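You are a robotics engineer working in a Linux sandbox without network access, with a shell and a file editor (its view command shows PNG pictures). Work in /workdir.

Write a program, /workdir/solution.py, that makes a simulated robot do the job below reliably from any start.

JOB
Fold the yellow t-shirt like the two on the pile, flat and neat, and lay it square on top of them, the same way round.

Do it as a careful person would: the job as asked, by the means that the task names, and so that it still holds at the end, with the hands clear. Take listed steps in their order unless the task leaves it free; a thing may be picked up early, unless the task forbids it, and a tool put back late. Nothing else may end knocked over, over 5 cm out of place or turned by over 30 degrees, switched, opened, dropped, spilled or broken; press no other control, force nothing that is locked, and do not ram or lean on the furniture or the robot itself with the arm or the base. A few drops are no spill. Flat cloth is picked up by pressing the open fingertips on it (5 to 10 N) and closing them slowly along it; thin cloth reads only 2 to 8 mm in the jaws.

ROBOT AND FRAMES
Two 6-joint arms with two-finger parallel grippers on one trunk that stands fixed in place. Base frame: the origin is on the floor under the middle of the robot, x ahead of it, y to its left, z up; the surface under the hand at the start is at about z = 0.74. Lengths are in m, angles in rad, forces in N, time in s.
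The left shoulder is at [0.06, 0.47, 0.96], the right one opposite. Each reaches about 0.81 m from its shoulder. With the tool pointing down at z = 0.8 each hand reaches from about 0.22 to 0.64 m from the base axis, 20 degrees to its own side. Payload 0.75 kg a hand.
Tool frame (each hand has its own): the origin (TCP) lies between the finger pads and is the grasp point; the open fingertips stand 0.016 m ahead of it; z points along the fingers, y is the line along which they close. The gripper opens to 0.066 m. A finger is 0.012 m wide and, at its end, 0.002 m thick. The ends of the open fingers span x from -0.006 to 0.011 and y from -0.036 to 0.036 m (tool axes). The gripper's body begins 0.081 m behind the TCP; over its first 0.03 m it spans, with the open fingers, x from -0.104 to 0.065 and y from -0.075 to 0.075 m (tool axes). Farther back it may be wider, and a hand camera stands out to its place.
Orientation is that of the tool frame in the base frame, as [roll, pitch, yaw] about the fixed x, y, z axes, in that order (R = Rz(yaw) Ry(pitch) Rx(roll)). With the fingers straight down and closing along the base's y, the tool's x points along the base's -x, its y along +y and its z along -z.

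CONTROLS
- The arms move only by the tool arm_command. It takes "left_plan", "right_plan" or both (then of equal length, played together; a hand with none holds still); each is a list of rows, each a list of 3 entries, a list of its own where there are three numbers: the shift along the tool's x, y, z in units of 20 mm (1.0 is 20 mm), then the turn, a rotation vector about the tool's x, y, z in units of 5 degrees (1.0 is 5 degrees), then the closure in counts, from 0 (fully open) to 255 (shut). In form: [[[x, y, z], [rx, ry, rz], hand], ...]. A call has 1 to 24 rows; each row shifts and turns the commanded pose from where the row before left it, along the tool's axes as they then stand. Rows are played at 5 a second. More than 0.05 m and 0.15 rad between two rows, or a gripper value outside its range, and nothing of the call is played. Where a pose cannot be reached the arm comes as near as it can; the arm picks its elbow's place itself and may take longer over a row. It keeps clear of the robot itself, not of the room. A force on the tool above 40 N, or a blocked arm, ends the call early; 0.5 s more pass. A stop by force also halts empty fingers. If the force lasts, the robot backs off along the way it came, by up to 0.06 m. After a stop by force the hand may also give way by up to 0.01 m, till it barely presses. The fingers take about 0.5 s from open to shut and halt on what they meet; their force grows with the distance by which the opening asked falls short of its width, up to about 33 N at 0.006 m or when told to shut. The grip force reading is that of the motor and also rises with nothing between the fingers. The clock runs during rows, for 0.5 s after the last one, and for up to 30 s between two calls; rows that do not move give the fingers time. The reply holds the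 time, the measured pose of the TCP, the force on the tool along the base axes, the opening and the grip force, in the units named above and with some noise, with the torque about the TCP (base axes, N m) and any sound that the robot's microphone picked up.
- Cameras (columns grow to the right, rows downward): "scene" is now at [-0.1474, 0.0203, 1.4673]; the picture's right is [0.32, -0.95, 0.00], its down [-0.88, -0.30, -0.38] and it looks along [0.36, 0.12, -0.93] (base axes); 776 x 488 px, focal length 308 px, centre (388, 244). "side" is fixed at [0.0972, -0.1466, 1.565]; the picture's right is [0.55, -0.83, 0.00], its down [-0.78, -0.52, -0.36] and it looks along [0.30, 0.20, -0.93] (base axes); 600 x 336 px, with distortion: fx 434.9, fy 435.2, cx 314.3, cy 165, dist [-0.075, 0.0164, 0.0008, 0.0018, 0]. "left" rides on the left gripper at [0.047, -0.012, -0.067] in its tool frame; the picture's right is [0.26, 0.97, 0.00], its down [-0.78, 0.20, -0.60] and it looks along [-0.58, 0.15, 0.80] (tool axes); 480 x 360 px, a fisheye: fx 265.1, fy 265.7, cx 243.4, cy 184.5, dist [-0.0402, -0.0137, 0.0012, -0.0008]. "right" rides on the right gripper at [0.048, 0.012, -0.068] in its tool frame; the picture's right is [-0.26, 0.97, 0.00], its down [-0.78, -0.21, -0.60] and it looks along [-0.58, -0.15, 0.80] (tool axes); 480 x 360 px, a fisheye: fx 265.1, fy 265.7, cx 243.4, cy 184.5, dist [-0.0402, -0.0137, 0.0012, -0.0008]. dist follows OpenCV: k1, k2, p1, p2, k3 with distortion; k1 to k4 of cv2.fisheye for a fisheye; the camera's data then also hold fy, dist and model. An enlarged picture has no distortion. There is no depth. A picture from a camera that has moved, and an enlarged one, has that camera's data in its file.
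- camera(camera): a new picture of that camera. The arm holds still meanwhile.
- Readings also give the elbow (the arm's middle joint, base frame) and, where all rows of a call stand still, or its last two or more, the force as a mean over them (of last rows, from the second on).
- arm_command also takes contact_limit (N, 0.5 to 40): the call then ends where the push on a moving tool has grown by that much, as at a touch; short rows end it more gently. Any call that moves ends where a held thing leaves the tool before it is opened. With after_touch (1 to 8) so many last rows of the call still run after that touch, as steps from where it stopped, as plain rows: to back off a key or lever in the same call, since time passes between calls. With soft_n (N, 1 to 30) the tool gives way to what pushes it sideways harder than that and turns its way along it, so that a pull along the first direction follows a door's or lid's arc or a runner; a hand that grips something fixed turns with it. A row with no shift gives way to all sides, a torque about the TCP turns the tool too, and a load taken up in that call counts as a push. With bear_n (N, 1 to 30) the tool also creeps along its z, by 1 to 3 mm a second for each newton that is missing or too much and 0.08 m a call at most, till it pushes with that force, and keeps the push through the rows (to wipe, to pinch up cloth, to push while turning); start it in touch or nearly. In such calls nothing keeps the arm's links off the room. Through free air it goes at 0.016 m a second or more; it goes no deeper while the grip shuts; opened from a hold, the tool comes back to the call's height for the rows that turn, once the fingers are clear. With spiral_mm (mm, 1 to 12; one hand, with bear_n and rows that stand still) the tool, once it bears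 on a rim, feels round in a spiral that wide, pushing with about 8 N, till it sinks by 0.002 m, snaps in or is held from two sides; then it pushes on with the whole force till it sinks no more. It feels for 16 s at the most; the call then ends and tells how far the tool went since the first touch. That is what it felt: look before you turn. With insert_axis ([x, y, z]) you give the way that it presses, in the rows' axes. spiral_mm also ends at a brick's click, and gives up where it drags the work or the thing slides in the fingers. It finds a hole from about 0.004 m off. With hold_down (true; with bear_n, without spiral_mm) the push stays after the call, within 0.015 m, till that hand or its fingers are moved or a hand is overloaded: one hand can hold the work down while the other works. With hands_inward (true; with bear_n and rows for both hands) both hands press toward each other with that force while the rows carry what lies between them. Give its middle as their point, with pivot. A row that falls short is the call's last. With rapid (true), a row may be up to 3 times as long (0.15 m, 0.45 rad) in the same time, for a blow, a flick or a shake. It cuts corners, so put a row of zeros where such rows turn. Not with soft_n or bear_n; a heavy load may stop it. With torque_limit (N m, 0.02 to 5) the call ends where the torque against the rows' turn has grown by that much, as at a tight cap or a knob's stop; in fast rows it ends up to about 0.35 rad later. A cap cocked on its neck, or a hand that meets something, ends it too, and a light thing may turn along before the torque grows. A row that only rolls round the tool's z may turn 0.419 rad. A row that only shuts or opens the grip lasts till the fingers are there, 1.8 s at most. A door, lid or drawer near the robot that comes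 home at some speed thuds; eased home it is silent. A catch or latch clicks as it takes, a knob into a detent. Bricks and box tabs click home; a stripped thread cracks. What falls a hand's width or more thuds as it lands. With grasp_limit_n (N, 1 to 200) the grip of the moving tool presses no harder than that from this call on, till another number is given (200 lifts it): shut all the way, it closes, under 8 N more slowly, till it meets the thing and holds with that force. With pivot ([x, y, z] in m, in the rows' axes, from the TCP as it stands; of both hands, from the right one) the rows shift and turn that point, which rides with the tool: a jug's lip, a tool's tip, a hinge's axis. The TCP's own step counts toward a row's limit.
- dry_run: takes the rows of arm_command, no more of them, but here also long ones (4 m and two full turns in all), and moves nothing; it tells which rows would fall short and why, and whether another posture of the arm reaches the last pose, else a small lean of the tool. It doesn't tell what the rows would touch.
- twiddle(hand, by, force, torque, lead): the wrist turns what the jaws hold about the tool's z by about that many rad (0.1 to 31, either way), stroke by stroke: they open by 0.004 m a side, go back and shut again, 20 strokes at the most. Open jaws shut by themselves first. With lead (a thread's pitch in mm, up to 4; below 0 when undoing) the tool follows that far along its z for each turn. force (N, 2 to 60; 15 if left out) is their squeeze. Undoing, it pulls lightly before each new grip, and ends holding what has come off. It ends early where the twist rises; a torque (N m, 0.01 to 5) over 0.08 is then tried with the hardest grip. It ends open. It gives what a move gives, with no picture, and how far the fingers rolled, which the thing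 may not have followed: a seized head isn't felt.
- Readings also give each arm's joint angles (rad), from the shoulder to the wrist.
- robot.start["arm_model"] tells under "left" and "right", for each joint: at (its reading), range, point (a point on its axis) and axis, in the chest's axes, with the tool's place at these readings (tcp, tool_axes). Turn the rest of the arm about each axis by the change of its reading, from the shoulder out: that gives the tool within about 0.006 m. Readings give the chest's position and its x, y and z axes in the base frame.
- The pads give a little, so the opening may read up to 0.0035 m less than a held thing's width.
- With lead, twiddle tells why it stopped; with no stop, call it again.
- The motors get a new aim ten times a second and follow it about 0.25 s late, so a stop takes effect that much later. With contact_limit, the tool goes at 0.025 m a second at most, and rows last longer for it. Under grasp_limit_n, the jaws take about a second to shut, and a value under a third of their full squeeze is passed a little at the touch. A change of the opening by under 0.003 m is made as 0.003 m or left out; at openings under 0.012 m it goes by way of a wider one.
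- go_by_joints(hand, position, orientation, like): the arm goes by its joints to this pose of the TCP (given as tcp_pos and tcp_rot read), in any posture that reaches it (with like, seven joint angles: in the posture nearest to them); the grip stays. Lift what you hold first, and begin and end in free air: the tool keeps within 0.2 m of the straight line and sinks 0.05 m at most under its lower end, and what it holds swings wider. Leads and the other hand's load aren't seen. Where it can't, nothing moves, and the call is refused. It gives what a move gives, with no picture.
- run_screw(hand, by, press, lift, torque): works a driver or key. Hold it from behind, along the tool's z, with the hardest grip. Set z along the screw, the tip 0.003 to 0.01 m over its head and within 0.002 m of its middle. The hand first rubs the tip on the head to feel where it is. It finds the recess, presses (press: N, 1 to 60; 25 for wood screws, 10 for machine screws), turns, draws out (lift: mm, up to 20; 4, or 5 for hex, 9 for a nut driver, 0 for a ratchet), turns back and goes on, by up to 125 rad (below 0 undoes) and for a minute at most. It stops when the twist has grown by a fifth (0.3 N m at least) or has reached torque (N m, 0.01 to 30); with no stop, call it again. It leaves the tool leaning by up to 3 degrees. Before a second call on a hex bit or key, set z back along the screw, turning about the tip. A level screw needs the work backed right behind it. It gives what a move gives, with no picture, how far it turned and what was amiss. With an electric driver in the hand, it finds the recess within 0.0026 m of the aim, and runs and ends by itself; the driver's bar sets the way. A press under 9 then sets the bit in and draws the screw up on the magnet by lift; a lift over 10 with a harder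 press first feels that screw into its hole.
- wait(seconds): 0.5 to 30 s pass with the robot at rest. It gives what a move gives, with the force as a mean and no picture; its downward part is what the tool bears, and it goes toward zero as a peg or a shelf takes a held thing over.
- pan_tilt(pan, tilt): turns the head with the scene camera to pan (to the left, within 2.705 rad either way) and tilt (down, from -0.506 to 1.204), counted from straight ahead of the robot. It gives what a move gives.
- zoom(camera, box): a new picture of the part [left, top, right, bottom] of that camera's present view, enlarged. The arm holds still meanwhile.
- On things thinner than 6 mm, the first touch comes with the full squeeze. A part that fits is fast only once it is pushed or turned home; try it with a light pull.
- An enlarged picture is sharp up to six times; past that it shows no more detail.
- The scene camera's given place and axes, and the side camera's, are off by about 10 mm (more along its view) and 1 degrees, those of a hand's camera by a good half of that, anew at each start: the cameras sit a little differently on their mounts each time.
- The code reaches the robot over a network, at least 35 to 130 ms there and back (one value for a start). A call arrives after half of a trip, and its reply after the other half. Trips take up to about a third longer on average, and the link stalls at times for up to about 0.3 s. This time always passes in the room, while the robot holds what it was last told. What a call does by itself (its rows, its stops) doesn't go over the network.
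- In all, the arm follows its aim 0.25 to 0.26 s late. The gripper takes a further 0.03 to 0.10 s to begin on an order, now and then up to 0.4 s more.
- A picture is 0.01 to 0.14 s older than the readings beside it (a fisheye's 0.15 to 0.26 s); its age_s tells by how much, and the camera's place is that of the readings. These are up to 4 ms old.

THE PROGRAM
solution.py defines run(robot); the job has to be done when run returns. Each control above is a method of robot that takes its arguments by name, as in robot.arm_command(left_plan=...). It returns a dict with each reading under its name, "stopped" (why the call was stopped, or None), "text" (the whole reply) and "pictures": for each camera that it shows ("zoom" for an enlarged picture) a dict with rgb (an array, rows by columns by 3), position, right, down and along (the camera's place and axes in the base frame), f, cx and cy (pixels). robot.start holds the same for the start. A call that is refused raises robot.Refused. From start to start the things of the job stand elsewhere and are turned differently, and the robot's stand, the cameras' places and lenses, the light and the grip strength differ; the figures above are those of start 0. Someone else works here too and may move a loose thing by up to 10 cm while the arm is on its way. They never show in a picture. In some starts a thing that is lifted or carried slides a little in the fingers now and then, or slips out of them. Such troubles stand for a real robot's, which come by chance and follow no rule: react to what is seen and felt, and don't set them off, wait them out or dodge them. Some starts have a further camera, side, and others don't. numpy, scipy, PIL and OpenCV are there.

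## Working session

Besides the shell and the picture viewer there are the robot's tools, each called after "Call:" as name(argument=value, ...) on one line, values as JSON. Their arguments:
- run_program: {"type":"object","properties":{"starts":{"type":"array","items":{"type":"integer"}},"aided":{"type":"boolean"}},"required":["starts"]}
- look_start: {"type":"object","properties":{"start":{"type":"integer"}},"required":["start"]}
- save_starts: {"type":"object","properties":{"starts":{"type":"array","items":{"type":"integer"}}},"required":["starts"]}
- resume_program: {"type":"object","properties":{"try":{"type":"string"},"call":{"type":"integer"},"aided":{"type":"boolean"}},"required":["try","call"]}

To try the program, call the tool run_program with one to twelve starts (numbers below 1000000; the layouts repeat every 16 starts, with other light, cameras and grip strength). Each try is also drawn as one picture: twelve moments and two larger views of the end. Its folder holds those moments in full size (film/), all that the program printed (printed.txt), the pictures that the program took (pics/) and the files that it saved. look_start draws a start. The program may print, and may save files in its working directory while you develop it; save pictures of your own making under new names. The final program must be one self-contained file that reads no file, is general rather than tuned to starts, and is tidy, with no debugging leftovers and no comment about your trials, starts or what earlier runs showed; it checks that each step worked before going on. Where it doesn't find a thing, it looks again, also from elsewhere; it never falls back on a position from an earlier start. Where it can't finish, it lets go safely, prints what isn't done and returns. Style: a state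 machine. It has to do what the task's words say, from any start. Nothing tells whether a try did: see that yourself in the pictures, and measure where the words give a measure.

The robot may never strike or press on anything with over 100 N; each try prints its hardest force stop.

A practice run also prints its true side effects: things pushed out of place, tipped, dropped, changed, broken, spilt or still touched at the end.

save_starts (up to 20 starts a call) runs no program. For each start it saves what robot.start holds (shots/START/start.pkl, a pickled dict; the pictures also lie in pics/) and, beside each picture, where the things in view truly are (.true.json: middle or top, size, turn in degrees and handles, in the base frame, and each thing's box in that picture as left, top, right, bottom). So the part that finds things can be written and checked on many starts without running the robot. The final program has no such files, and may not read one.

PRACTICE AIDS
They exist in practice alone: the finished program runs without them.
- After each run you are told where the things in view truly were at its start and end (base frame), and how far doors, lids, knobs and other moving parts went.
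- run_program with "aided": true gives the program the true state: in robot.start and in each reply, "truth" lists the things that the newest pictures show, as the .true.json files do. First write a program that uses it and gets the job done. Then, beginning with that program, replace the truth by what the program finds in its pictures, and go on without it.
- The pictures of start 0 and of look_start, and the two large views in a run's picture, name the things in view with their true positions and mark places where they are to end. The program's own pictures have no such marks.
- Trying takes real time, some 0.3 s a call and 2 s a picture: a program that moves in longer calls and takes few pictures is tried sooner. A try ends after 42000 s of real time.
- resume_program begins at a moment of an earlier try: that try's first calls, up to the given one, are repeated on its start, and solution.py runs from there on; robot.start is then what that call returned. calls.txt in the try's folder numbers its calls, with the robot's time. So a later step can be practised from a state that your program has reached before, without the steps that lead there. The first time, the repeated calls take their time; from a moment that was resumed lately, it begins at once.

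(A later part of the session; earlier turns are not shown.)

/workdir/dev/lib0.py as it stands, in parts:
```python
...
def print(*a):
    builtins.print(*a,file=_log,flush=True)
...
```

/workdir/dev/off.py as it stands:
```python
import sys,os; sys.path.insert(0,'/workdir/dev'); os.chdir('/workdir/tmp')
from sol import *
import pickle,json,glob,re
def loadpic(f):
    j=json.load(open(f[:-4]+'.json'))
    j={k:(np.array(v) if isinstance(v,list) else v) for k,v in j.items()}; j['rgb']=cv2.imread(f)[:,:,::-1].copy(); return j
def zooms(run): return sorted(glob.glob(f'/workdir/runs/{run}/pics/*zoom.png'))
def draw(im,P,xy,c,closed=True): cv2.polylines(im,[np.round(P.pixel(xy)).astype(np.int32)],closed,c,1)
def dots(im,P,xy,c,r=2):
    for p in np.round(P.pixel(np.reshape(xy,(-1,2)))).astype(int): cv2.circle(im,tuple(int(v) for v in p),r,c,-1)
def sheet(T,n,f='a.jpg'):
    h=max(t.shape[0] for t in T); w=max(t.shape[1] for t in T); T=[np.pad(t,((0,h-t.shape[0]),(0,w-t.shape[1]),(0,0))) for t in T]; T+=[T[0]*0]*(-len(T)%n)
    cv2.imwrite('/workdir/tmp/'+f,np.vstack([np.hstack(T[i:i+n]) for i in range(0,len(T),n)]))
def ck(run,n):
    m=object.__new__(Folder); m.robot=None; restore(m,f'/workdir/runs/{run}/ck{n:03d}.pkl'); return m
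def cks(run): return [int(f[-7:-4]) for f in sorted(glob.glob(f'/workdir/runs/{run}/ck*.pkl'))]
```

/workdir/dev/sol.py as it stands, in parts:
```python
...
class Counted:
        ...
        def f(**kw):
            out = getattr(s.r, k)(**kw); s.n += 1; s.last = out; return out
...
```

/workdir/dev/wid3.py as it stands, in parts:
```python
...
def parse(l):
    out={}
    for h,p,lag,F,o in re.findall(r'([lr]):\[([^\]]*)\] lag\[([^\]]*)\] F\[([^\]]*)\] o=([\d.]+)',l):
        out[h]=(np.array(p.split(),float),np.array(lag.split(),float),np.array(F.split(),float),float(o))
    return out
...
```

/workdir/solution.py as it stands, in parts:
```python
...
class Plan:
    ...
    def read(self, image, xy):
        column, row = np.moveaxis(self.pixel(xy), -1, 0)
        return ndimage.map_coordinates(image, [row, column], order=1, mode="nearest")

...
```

View /workdir/tmp/a.jpg

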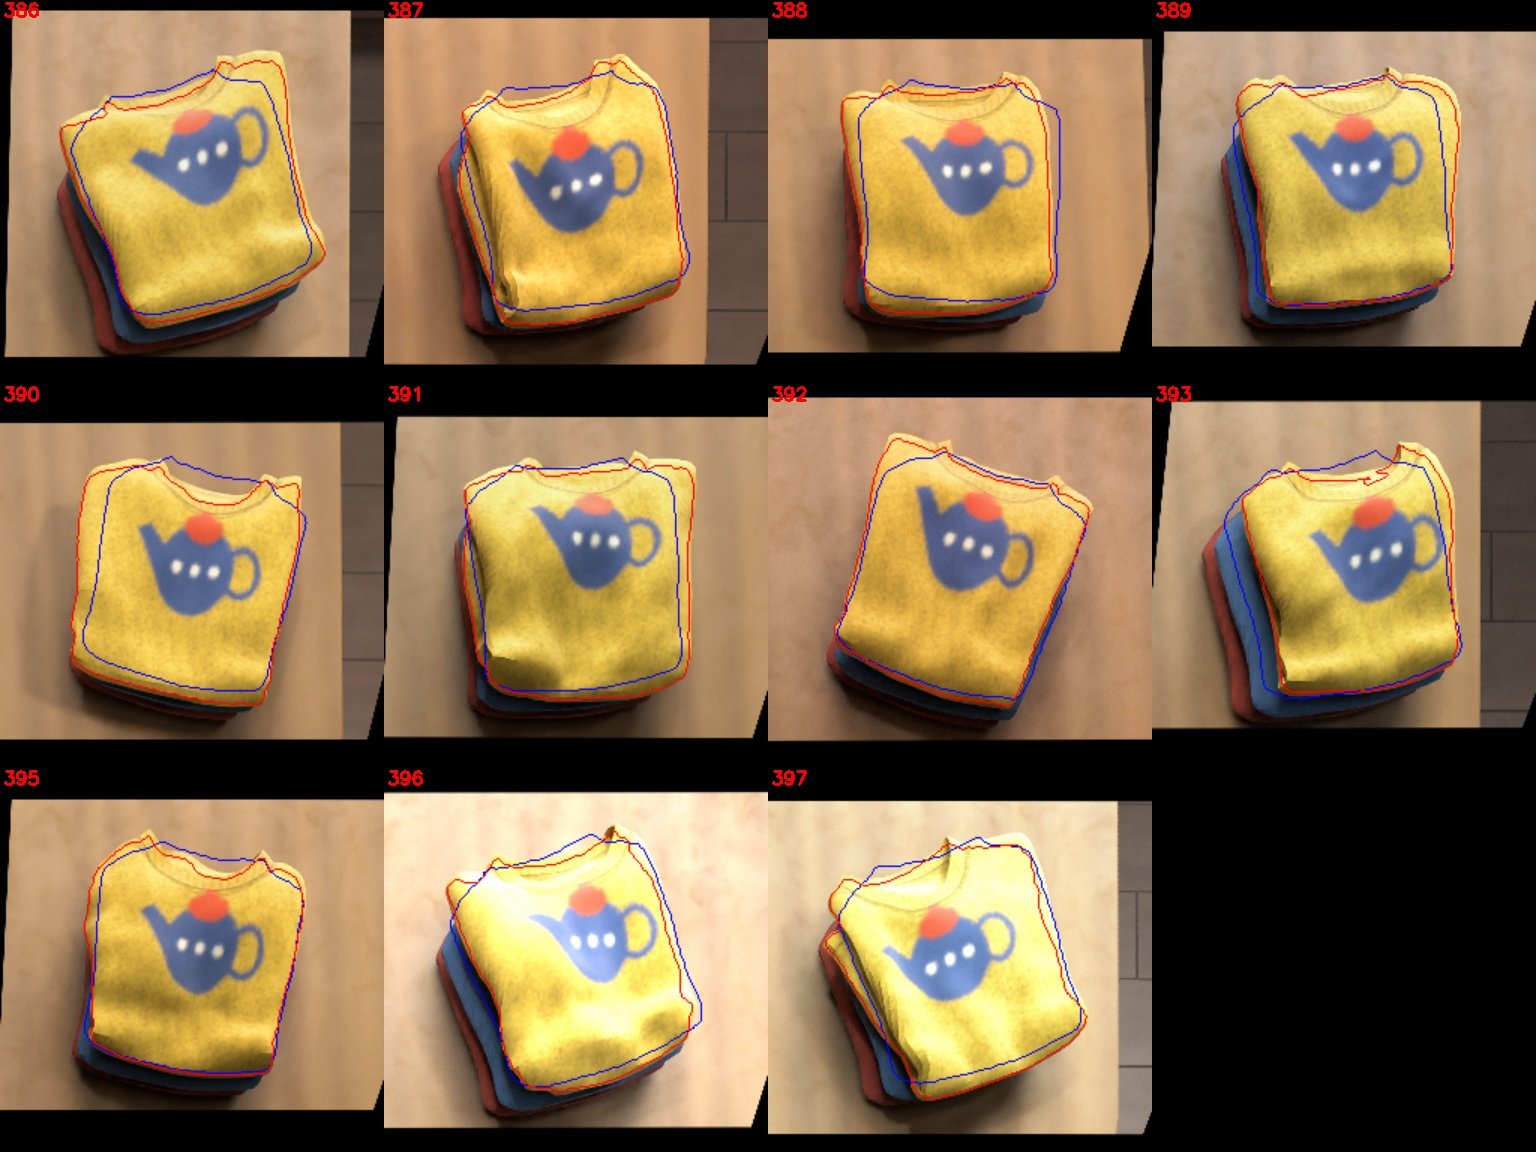

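```bash
cd /workdir/dev; cat truecmp.py; python3 truecmp.py 099; python3 truecmp.py 095; grep -n "HALF_LENGTH\b.*=\|^LENGTH\|^CREASE\b\|HALF_WIDTH =" src/*.py | head; ls /workdir/runs/100_start393
```

```text
"""picture measure of the packet against its true corners"""
import sys,glob,re,numpy as np
A=[]
for d in sorted(sum([glob.glob(f'/workdir/runs/{r}_*') for r in sys.argv[1:]],[])):
    t=open(d+'/log.txt').read(); m=re.search(r'TRUE on pile: corners (\[\[.*?\]\]) centre \[(.*?)\] neck \[(.*?)\] own (\[\[.*?\]\])',t); r=re.search(r'result size \[(.*?)\] low \[(.*?)\] high \[(.*?)\] turn (\S+) out (\S+)',t)
    ws=[round(1e3*float(x)) for x in re.findall(r'   strip \[(\S+)',t)]
    if not(m and r): print(d[14:],ws,'no result'); continue
    C=np.array(eval(m[1])); H=np.array(eval(m[4]))[:2]; v=lambda s:np.array(s.split(),float); neck=v(m[3]); P=np.vstack([C,H,neck]); ext=np.ptp(P,axis=0)
    top=C[C[:,1]<0]; bot=C[C[:,1]>0]
    print(d[14:],ws,'true u',P[:,0].min(),P[:,0].max(),'v',P[:,1].min(),P[:,1].max(),'size',ext,'collar w',np.ptp(top[:,0]),'fold w',np.ptp(bot[:,0]),'centre',v(m[2]),'| seen',1e3*v(r[1]),1e3*v(r[2]),1e3*v(r[3]),r[4],r[5])
    if int(d.split('start')[1])%16!=10: A.append([*(ext-[180,199]),*(1e3*v(r[1])),v(m[2])[0],500*(v(r[2])+v(r[3]))[0]])
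A=np.array(A); print('true size diff, seen size diff, true/seen middle',A.mean(0).round(1),A.std(0).round(1),'bias sd',(A[:,:2]-A[:,2:4]).std(0).round(1))
099_start374 [172] true u -113.0 89.0 v -93.0 95.0 size [202. 188.] collar w 175.0 fold w 170.0 centre [-2. 13.] | seen [17. 11.] [-14.   1.] [ 3. 12.] 2.0 0.010
099_start375 [169, 169] true u -86.0 91.0 v -103.0 95.0 size [177. 198.] collar w 168.0 fold w 171.0 centre [14. 17.] | seen [16. 24.] [-2. -7.] [15. 17.] -2.0 0.008
099_start376 [147, 163] no result
099_start377 [159] true u -86.0 75.0 v -101.0 87.0 size [161. 188.] collar w 143.0 fold w 159.0 centre [-5.  1.] | seen [-11.   8.] [ 4. -8.] [-7.  1.] -4.0 0.005
099_start378 [166, 166] true u -94.0 68.0 v -134.0 121.0 size [162. 255.] collar w 158.0 fold w 117.0 centre [-6. -9.] | seen [-8. 35.] [ -5. -23.] [-14.  12.] 19.0 0.008
099_start379 [164, 164] true u -90.0 97.0 v -90.0 93.0 size [187. 183.] collar w 177.0 fold w 161.0 centre [0. 8.] | seen [10.  5.] [-1.  3.] [10.  8.] -7.0 0.004
099_start380 [158, 138, 180, 180] true u -95.0 95.0 v -94.0 77.0 size [190. 171.] collar w 174.0 fold w 177.0 centre [-4.  6.] | seen [21.  9.] [-13.  -7.] [8. 2.] -2.0 0.008
099_start381 [161] true u -80.0 80.0 v -100.0 92.0 size [160. 192.] collar w 143.0 fold w 154.0 centre [-4.  7.] | seen [ 6. 11.] [-3. -4.] [3. 7.] -4.0 0.011
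099_start382 [165] true u -90.0 85.0 v -93.0 89.0 size [175. 182.] collar w 175.0 fold w 160.0 centre [-0.  4.] | seen [12.  4.] [-5.  0.] [7. 4.] -1.0 0.006
099_start383 [171] no result
099_start384 [176, 170] true u -103.0 81.0 v -94.0 83.0 size [184. 177.] collar w 182.0 fold w 160.0 centre [0. 1.] | seen [21.  9.] [-15.  -8.] [6. 1.] -0.0 0.005
099_start385 [163, 163] true u -85.0 88.0 v -82.0 100.0 size [173. 182.] collar w 173.0 fold w 150.0 centre [ 3. 13.] | seen [ 3. 11.] [ 1. -1.] [ 4. 10.] 4.0 0.011
true size diff, seen size diff, true/seen middle [ -1.2 -14.4  10.6  10.2   0.2   0.1] [12.8  7.6  9.6  5.4  5.4  3.8] bias sd [8.7 5.9]
095_start10 [149] true u -91.0 72.0 v -95.0 96.0 size [163. 191.] collar w 163.0 fold w 142.0 centre [-14.   9.] | seen [7. 9.] [-14.  -4.] [-7.  6.] -5.0 0.006
095_start106 [157] true u -82.0 99.0 v -98.0 104.0 size [181. 202.] collar w 171.0 fold w 139.0 centre [-3.  4.] | seen [15.  6.] [-4.  1.] [11.  8.] -4.0 0.008
095_start122 [] no result
095_start17 [153, 153] true u -73.0 99.0 v -107.0 91.0 size [172. 198.] collar w 153.0 fold w 141.0 centre [10.  2.] | seen [ 2. 11.] [ 13. -11.] [15.  0.] -7.0 0.014
095_start23 [157, 157] true u -84.0 82.0 v -112.0 84.0 size [166. 196.] collar w 166.0 fold w 149.0 centre [-3. -6.] | seen [19. 10.] [-16.  -9.] [3. 0.] -4.0 0.009
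095_start26 [148] true u -104.0 101.0 v -105.0 100.0 size [205. 205.] collar w 195.0 fold w 124.0 centre [-13.  -9.] | seen [22. 22.] [-15. -21.] [6. 1.] -32.0 0.005
095_start33 [168, 169] true u -80.0 94.0 v -87.0 98.0 size [174. 185.] collar w 174.0 fold w 165.0 centre [ 4. 19.] | seen [-1. 21.] [ 3. -5.] [ 2. 16.] -4.0 0.009
095_start39 [166, 167] true u -93.0 84.0 v -103.0 93.0 size [177. 196.] collar w 177.0 fold w 146.0 centre [-5.  2.] | seen [14.  3.] [-10.   1.] [4. 4.] -4.0 0.011
095_start42 [150] true u -108.0 85.0 v -88.0 88.0 size [193. 176.] collar w 191.0 fold w 126.0 centre [-18.   7.] | seen [18.  4.] [-25.  -3.] [-7.  0.] -9.0 0.006
095_start58 [156] true u -101.0 99.0 v -113.0 84.0 size [200. 197.] collar w 177.0 fold w 138.0 centre [ -9. -20.] | seen [22. 10.] [-14. -15.] [ 8. -5.] 4.0 0.012
095_start74 [153] true u -86.0 112.0 v -103.0 107.0 size [198. 210.] collar w 153.0 fold w 133.0 centre [-2.  3.] | seen [26. 15.] [-5. -7.] [21.  8.] -2.0 0.011
095_start90 [151] true u -107.0 63.0 v -103.0 89.0 size [170. 192.] collar w 170.0 fold w 133.0 centre [-15.  -1.] | seen [ 9. 11.] [-20. -11.] [-10.  -0.] 9.0 0.011
true size diff, seen size diff, true/seen middle [-7.8 -5.2  8.5 11.2  1.5  1.7] [4.  5.1 8.3 6.4 5.9 7.8] bias sd [10.6 11. ]
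src/d_shirt.py:10:CREASE, HALF_LENGTH = 0.078, 0.19               # the u of the long creases, and the v of the cross fold
calls.txt
film
film.png
pics
printed.txt
solution.py
```

```bash
cd /workdir; cat shots/$(ls shots | head -1)/pics/*scene.true.json | head -c 2500; echo; sed -n 1,40p dev/src/d_shirt.py
```

```text
{"time_s": 0.0, "things": [{"name": "yellow t-shirt", "centre": [0.369, -0.062, 0.763], "corners": [[0.315, 0.047, 0.745], [0.279, -0.149, 0.758], [0.435, -0.154, 0.764], [0.474, -0.058, 0.742]], "top_z": 0.799, "own_corners": [[0.282, -0.093, 0.742], [0.359, -0.142, 0.755], [0.434, -0.143, 0.752], [0.322, 0.035, 0.741]], "lies_open": 0.24, "neck": [0.479, -0.083, 0.755], "box": [435, 164, 519, 234]}, {"name": "folded blue t-shirt", "centre": [0.355, -0.246, 0.77], "size": [0.18, 0.199, 0.02], "yaw": -97.0, "tilt": 0, "foot_top_z": [0.76, 0.781], "box": [509, 183, 589, 258]}, {"name": "folded red t-shirt", "centre": [0.36, -0.241, 0.75], "size": [0.18, 0.199, 0.02], "yaw": -100.0, "tilt": 0, "foot_top_z": [0.737, 0.762], "box": [506, 187, 564, 258]}]}
# ---------------------------------------------------------------- the shirt

# Its pattern, in a Frame whose origin lies between the collar's tips.
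HALF_WIDTH, LENGTH, ARMPIT = 0.145, 0.385, 0.16
COLLAR_TIP = 0.047
SHOULDER_END = np.array([0.115, 0.04])
SLEEVE_END = np.array([0.2, 0.13])
UPPER_HALF = np.array([[0.0, 0.004], [COLLAR_TIP, -0.002], [0.06, 0.011], [0.14, 0.048], [0.22, 0.097], [0.182, 0.166]])
SLEEVE_AXIS = 0.5
CREASE, HALF_LENGTH = 0.078, 0.19               # the u of the long creases, and the v of the cross fold
HEM_GRIP = 0.12
PRINT_MIDDLE = np.array([-0.006, 0.104])        # of the print's blue part; its red lid lies toward the collar
LID_SLANT = 0.12                                # by how much the line through both leans from the shirt's axis
SIDES = (1, -1)

Match = namedtuple("Match", "frame score")


def pattern_of(halves):
    """Points along the outline with their outward normals, from each side's lines of corners.

    The lines are given as for the side with positive u, and run from the collar toward the hem.
    """
    points, normals = [], []
    for side, lines in halves.items():
        for line in lines:
            for start, end in zip(line, line[1:]):
                way = np.subtract(end, start)
                count = max(round(np.linalg.norm(way) / 0.008), 1)
                points += [(start + way * (i + 0.5) / count) * [side, 1] for i in range(count)]
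                normals += [-left_of(unit(way)) * [side, 1]] * count
    return np.array(points), np.array(normals)


HEM_PATTERN = pattern_of({side: [[(HALF_WIDTH, LENGTH - 0.12), (HALF_WIDTH, LENGTH), (0.0, LENGTH)]] for side in SIDES})
UPPER_PATTERN = pattern_of({side: [UPPER_HALF] for side in SIDES})


def find_print(plan, outline):
    """The blue of the print on the shirt's chest: blue patches that lie within the yellow outline's hull."""
```

```bash
cd /workdir; cat > dev/true100.py <<'E'
import numpy as np
D={386:([.532,-.186],[[.591,-.138],[.614,-.2],[.554,-.143],[.577,-.183]],[.628,-.161],[.538,-.18],-74),
387:([.334,-.295],[[.41,-.23],[.406,-.318],[.367,-.256],[.371,-.349]],[.43,-.275],[.345,-.295],-80),
388:([.389,-.237],[[.454,-.196],[.472,-.263],[.422,-.178],[.445,-.242]],[.494,-.24],[.399,-.245],-92),
389:([.409,-.289],[[.486,-.235],[.464,-.357],[.472,-.26],[.453,-.32]],[.507,-.287],[.407,-.281],-89),
390:([.395,-.179],[[.496,-.127],[.456,-.263],[.431,-.168],[.448,-.187]],[.483,-.205],[.403,-.187],-103),
391:([.419,-.463],[[.467,-.418],[.466,-.498],[.471,-.46],[.454,-.466]],[.525,-.482],[.422,-.458],-91),
392:([.418,-.142],[[.495,-.131],[.475,-.213],[.475,-.124],[.443,-.177]],[.517,-.18],[.418,-.145],-108),
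393:([.371,-.303],[[.454,-.26],[.446,-.352],[.371,-.263],[.403,-.322]],[.463,-.301],[.374,-.293],-79),
395:([.339,-.278],[[.428,-.269],[.389,-.309],[.387,-.257],[.387,-.281]],[.43,-.293],[.345,-.279],-103),
396:([.442,-.297],[[.499,-.296],[.533,-.346],[.438,-.256],[.495,-.316]],[.546,-.294],[.45,-.292],-78),
397:([.337,-.277],[[.399,-.215],[.425,-.298],[.369,-.253],[.381,-.318]],[.428,-.226],[.348,-.272],-72)}
for k,(m,c,n,p,y) in D.items():
    a=np.radians(y); R=np.array([[np.cos(a),np.sin(a)],[-np.sin(a),np.cos(a)]]); f=lambda q:(1000*(np.array(q)-p)@R.T).round()
    print(k,'middle',f(m),'neck',f(n),'neck off packet middle',(f(n)-f(m))[0],'corners',f(c).tolist())
E
python3 dev/true100.py; python3 - <<'E'
import cv2,glob,numpy as np
for s in (393,396,397,394):
    print(s, cv2.imread(f'/workdir/runs/100_start{s}/film.png').shape, sorted(x.split('/')[-1] for x in glob.glob(f'/workdir/runs/100_start{s}/film/*')))
E
```

```text
386 middle [ 4. -7.] neck [ 7. 92.] neck off packet middle 3.0 corners [[-26.0, 63.0], [40.0, 68.0], [-31.0, 26.0], [14.0, 37.0]]
387 middle [ -2. -11.] neck [-5. 87.] neck off packet middle -3.0 corners [[-53.0, 75.0], [33.0, 56.0], [-35.0, 28.0], [58.0, 16.0]]
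388 middle [ -8. -10.] neck [-8. 95.] neck off packet middle 0.0 corners [[-51.0, 53.0], [15.0, 74.0], [-68.0, 21.0], [-5.0, 46.0]]
389 middle [8. 2.] neck [  8. 100.] neck off packet middle 0.0 corners [[-45.0, 80.0], [77.0, 56.0], [-20.0, 65.0], [40.0, 45.0]]
390 middle [ -6. -10.] neck [-0. 82.] neck off packet middle 6.0 corners [[-79.0, 77.0], [62.0, 69.0], [-25.0, 23.0], [-10.0, 44.0]]
391 middle [ 5. -3.] neck [ 22. 103.] neck off packet middle 17.0 corners [[-41.0, 44.0], [39.0, 45.0], [1.0, 49.0], [7.0, 32.0]]
392 middle [-3. -1.] neck [  3. 105.] neck off packet middle 6.0 corners [[-37.0, 69.0], [47.0, 75.0], [-38.0, 48.0], [23.0, 34.0]]
393 middle [ 9. -5.] neck [25. 86.] neck off packet middle 16.0 corners [[-17.0, 85.0], [72.0, 59.0], [-30.0, 3.0], [34.0, 23.0]]
395 middle [ 0. -6.] neck [-5. 86.] neck off packet middle -5.0 corners [[-28.0, 79.0], [19.0, 50.0], [-31.0, 36.0], [-7.0, 41.0]]
396 middle [ 3. -9.] neck [22. 93.] neck off packet middle 19.0 corners [[14.0, 47.0], [70.0, 70.0], [-38.0, -4.0], [33.0, 39.0]]
397 middle [  1. -12.] neck [-19.  90.] neck off packet middle -20.0 corners [[-38.0, 66.0], [49.0, 65.0], [-12.0, 26.0], [54.0, 17.0]]
393 (1000, 1280, 3) ['00_0s.png', '01_11s.png', '02_23s.png', '03_33s.png', '04_45s.png', '05_58s.png', '06_72s.png', '07_83s.png', '08_95s.png', '09_108s.png', '10_124s.png', '11_131s.png']
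396 (1000, 1280, 3) ['00_0s.png', '01_18s.png', '02_35s.png', '03_54s.png', '04_73s.png', '05_94s.png', '06_111s.png', '07_136s.png', '08_169s.png', '09_200s.png', '10_236s.png', '11_276s.png']
397 (1000, 1280, 3) ['00_0s.png', '01_10s.png', '02_21s.png', '03_32s.png', '04_43s.png', '05_56s.png', '06_73s.png', '07_85s.png', '08_97s.png', '09_110s.png', '10_127s.png', '11_135s.png']
394 (1000, 1280, 3) ['00_0s.png', '01_25s.png', '02_51s.png', '03_68s.png', '04_91s.png', '05_117s.png', '06_147s.png', '07_183s.png', '08_230s.png', '09_274s.png', '10_339s.png', '11_400s.png']
```

View /workdir/runs/100_start393/film.png

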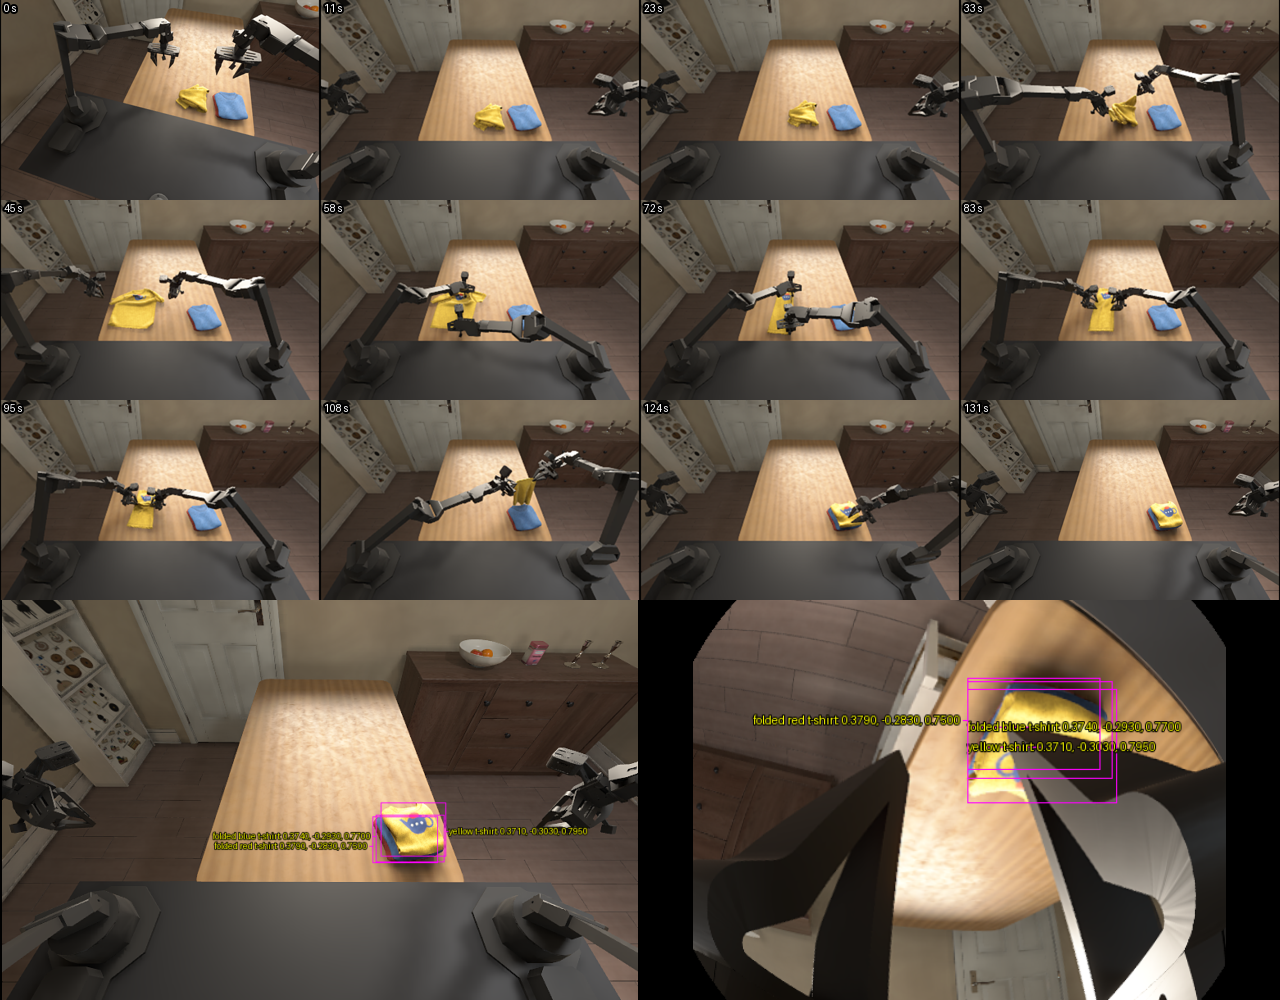

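View /workdir/runs/100_start396/film.png

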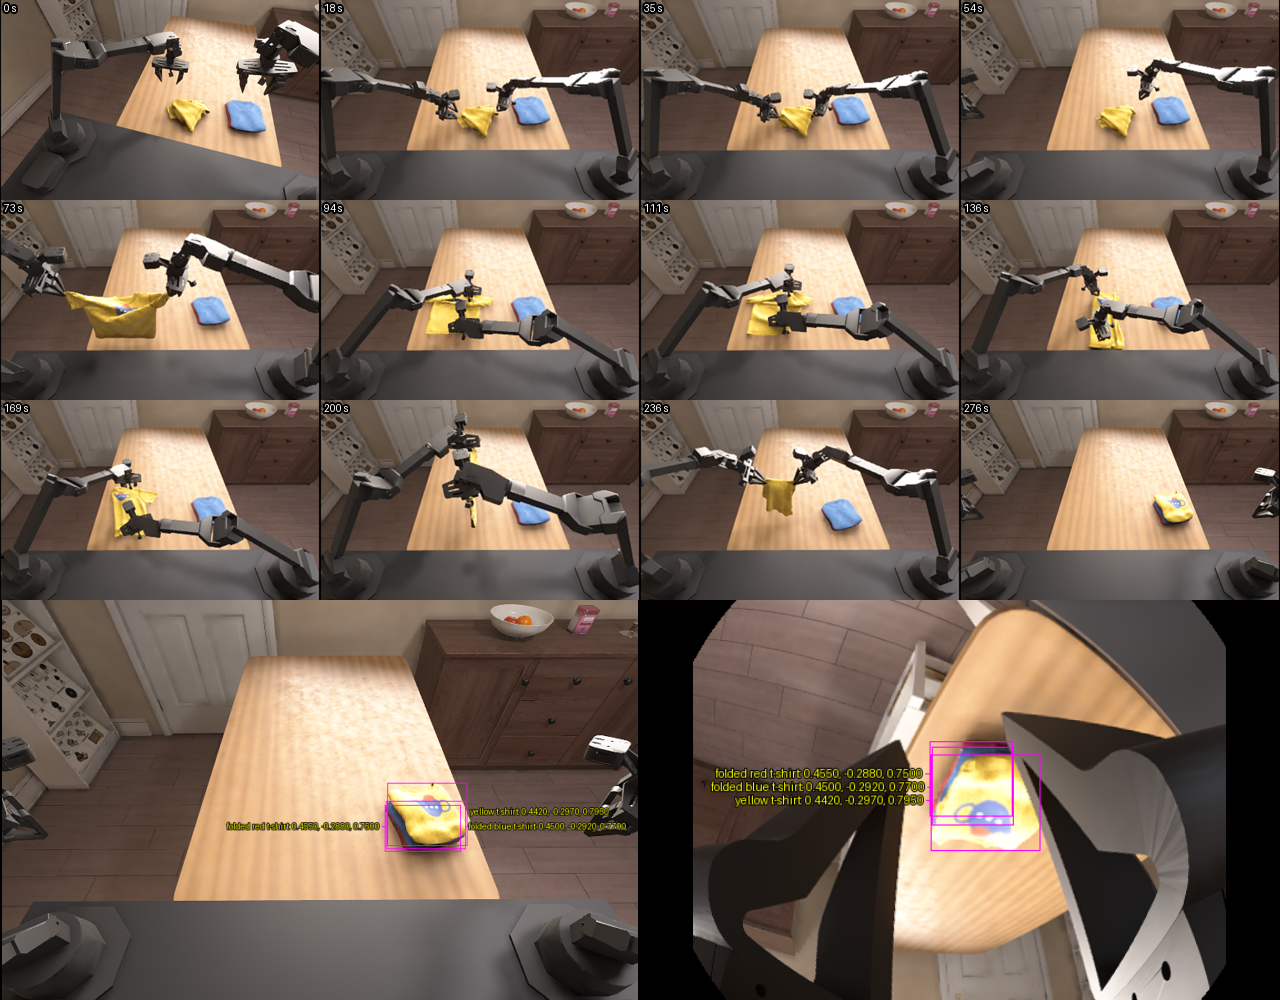

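```bash
cd /workdir; cat dev/allpics.py; python3 dev/allpics.py 100_start394; cat runs/100_start394/printed.txt; grep -n "stop" runs/100_start394/calls.txt | head
```

```text
import sys,glob,cv2,numpy as np,os
d=sys.argv[1]; first=int(sys.argv[2]) if len(sys.argv)>2 else 0; last=int(sys.argv[3]) if len(sys.argv)>3 else 999; tiles=[]; W,H=400,252
d=d if os.path.isdir(d) else f'/workdir/runs/{d}/pics'
for f in sorted(glob.glob(d+'/*_zoom.png')):
    n=int(os.path.basename(f)[:3])
    if not first<=n<=last: continue
    o=cv2.resize(cv2.imread(f),(W,H),interpolation=cv2.INTER_AREA)
    cv2.putText(o,str(n),(3,16),0,.6,(0,0,255),2); tiles.append(o)
tiles+=[tiles[0]*0]*(-len(tiles)%4)
cv2.imwrite('/workdir/tmp/a.jpg',np.vstack([np.hstack(tiles[i:i+4]) for i in range(0,len(tiles),4)]))
open_heap failed: the shirt lies out of reach
open_heap failed: the shirt lies out of reach
open_heap failed: the shirt lies out of reach
open_heap failed: the shirt lies out of reach
draw_out failed: the right hand holds no cloth
Not done: the shirt could not be spread flat, so it is not folded.
```

View /workdir/runs/100_start394/film.png

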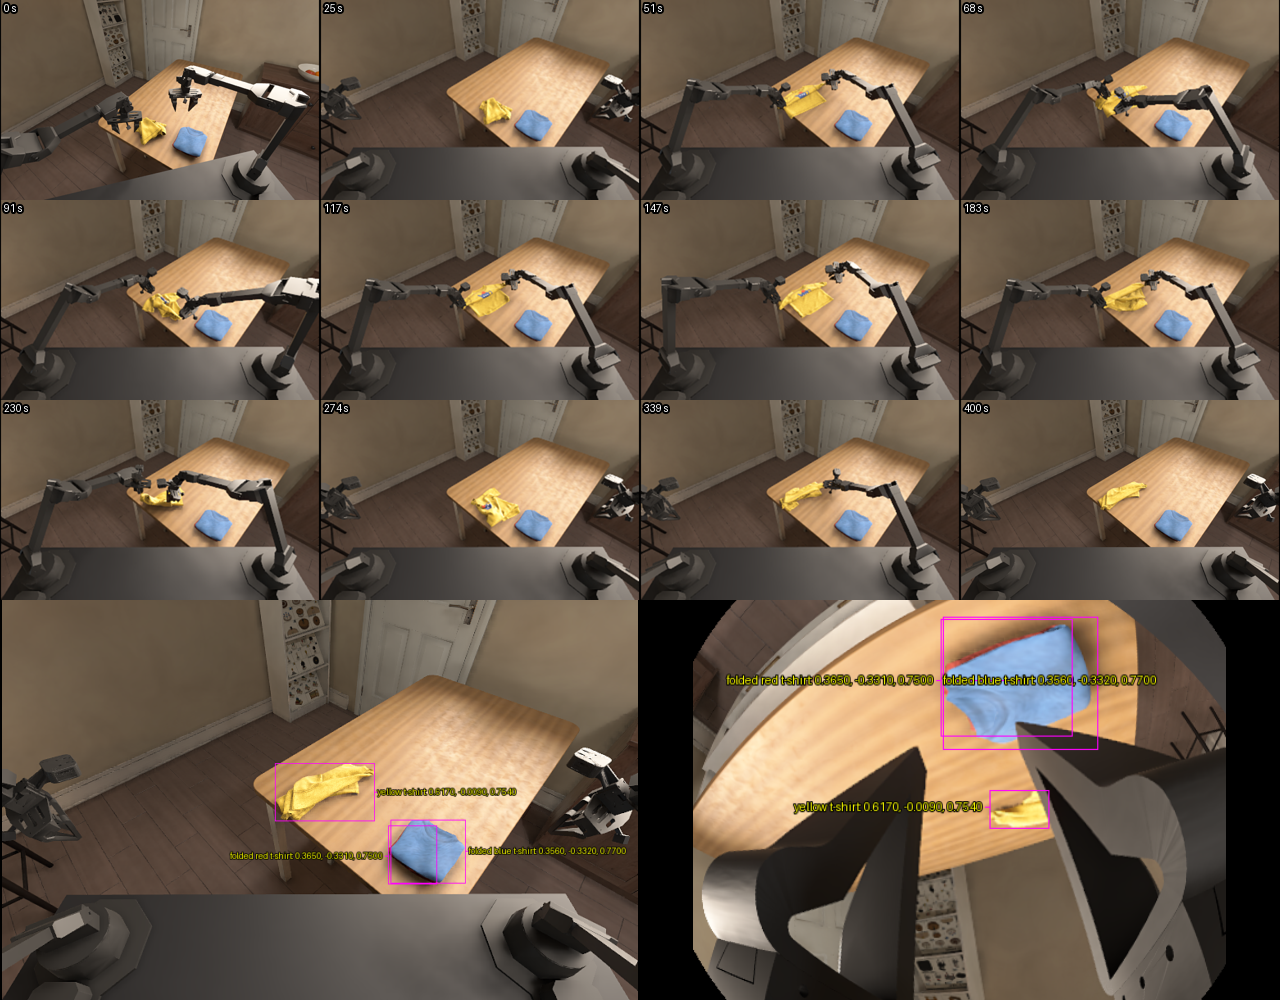

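View /workdir/tmp/a.jpg

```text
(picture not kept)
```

```bash
cd /workdir/dev; cat strips.py; python3 strips.py 100; head -5 ../runs/100_start394/calls.txt | cut -c1-300
```

```text
"""all strips in a run, from its pictures"""
from off import *
for d in sorted(sum([glob.glob(f'/workdir/runs/{r}_*') for r in sys.argv[1:]],[])):
    run=d.split('/')[-1]; Z=zooms(run); out=[]; last=None
    for a,b in zip(Z,Z[1:]):
        if json.load(open(a[:-4]+'.json'))['f']>700: continue
        v=View(loadpic(b)); c=v.place(np.array(v.rgb.shape[1::-1])/2,.008)
        if v.focal<700 or v.focal>1400: continue
        try: S=Shirt(Plan(v,c,.27,.00125,.008)); B=Box(S.outline,[-1,0])
        except Exception: continue
        if B.size[1]>.335 and B.size[0]<.205:
            F=Frame(B.frame.world([0,B.frame.local(B.outline)[:,1].min()]),B.frame.v)
            e=sum(S.side_edge(F,s,.06,LENGTH-.04) for s in SIDES)
            s=f'w{B.size[0]*1e3:.0f} [{e[:4].mean()*1e3:.0f} {e[12:16].mean()*1e3:.0f} {e[-4:].mean()*1e3:.0f}] tap{np.ptp(e)*1e3:.0f} off{(F.local(S.print_centre)[0]+.006)*1e3:.0f}'
            if last is None or abs(last-B.size[0])>.0015: out.append(s)
            last=B.size[0]
    print(run,' | '.join(out),flush=True)
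100_start386 w164 [162 164 160] tap6 off6
100_start387 w156 [156 153 150] tap7 off-6
100_start388 w160 [154 159 156] tap9 off10
100_start389 w165 [168 163 164] tap11 off10 | w152 [144 150 151] tap8 off-6
100_start390 w166 [164 166 159] tap10 off12
100_start391 w169 [168 169 152] tap23 off-9
100_start392 w147 [133 138 147] tap15 off-3 | w161 [158 156 157] tap4 off1
100_start393 w157 [142 147 157] tap17 off7
100_start394 
100_start395 w157 [156 152 156] tap9 off2
100_start396 w181 [158 150 175] tap28 off-13 | w156 [156 151 145] tap12 off15
100_start397 w159 [155 156 160] tap6 off-16
1 1.2 s pan_tilt
2 4.8 s arm_command
3 4.9 s camera
4 5.0 s zoom
5 8.0 s arm_command
```

```bash
cd /workdir; cmp solution.py runs/100_start397/solution.py && echo "same file as tried"; grep -n -i "debug\|truth\|aided\|pickle\|np\.load\|imread\|imwrite\|TODO\|earlier run\|start [0-9]\|layout\|trial" solution.py; grep -n "^import\|^from\|print(" solution.py | grep -v "find_print"; python3 - <<'E'
import ast,re
src=open('/workdir/solution.py').read(); t=ast.parse(src)
names=[n.name for n in ast.walk(t) if isinstance(n,(ast.FunctionDef,ast.ClassDef))]
names+=[x.id for n in t.body if isinstance(n,ast.Assign) for g in n.targets for x in ast.walk(g) if isinstance(x,ast.Name)]
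print('unused:',[n for n in set(names) if len(re.findall(r'\b'+n+r'\b',src))<2 and not n.startswith('__')])
E
```

```text
same file as tried
10:import contextlib
11:import functools
12:import itertools
13:from collections import namedtuple
15:import cv2
16:import numpy as np
17:from scipy import ndimage
18:from scipy.optimize import least_squares
19:from scipy.spatial import cKDTree
20:from scipy.spatial.distance import cdist
21:from scipy.spatial.transform import Rotation
22:from scipy.stats import siegelslopes
1865:                print(f"{state.__name__} failed: {failure}")
1873:        print(f"Not done: {self.undone}." if self.undone else "The shirt lies folded on the pile.")
unused: []
```

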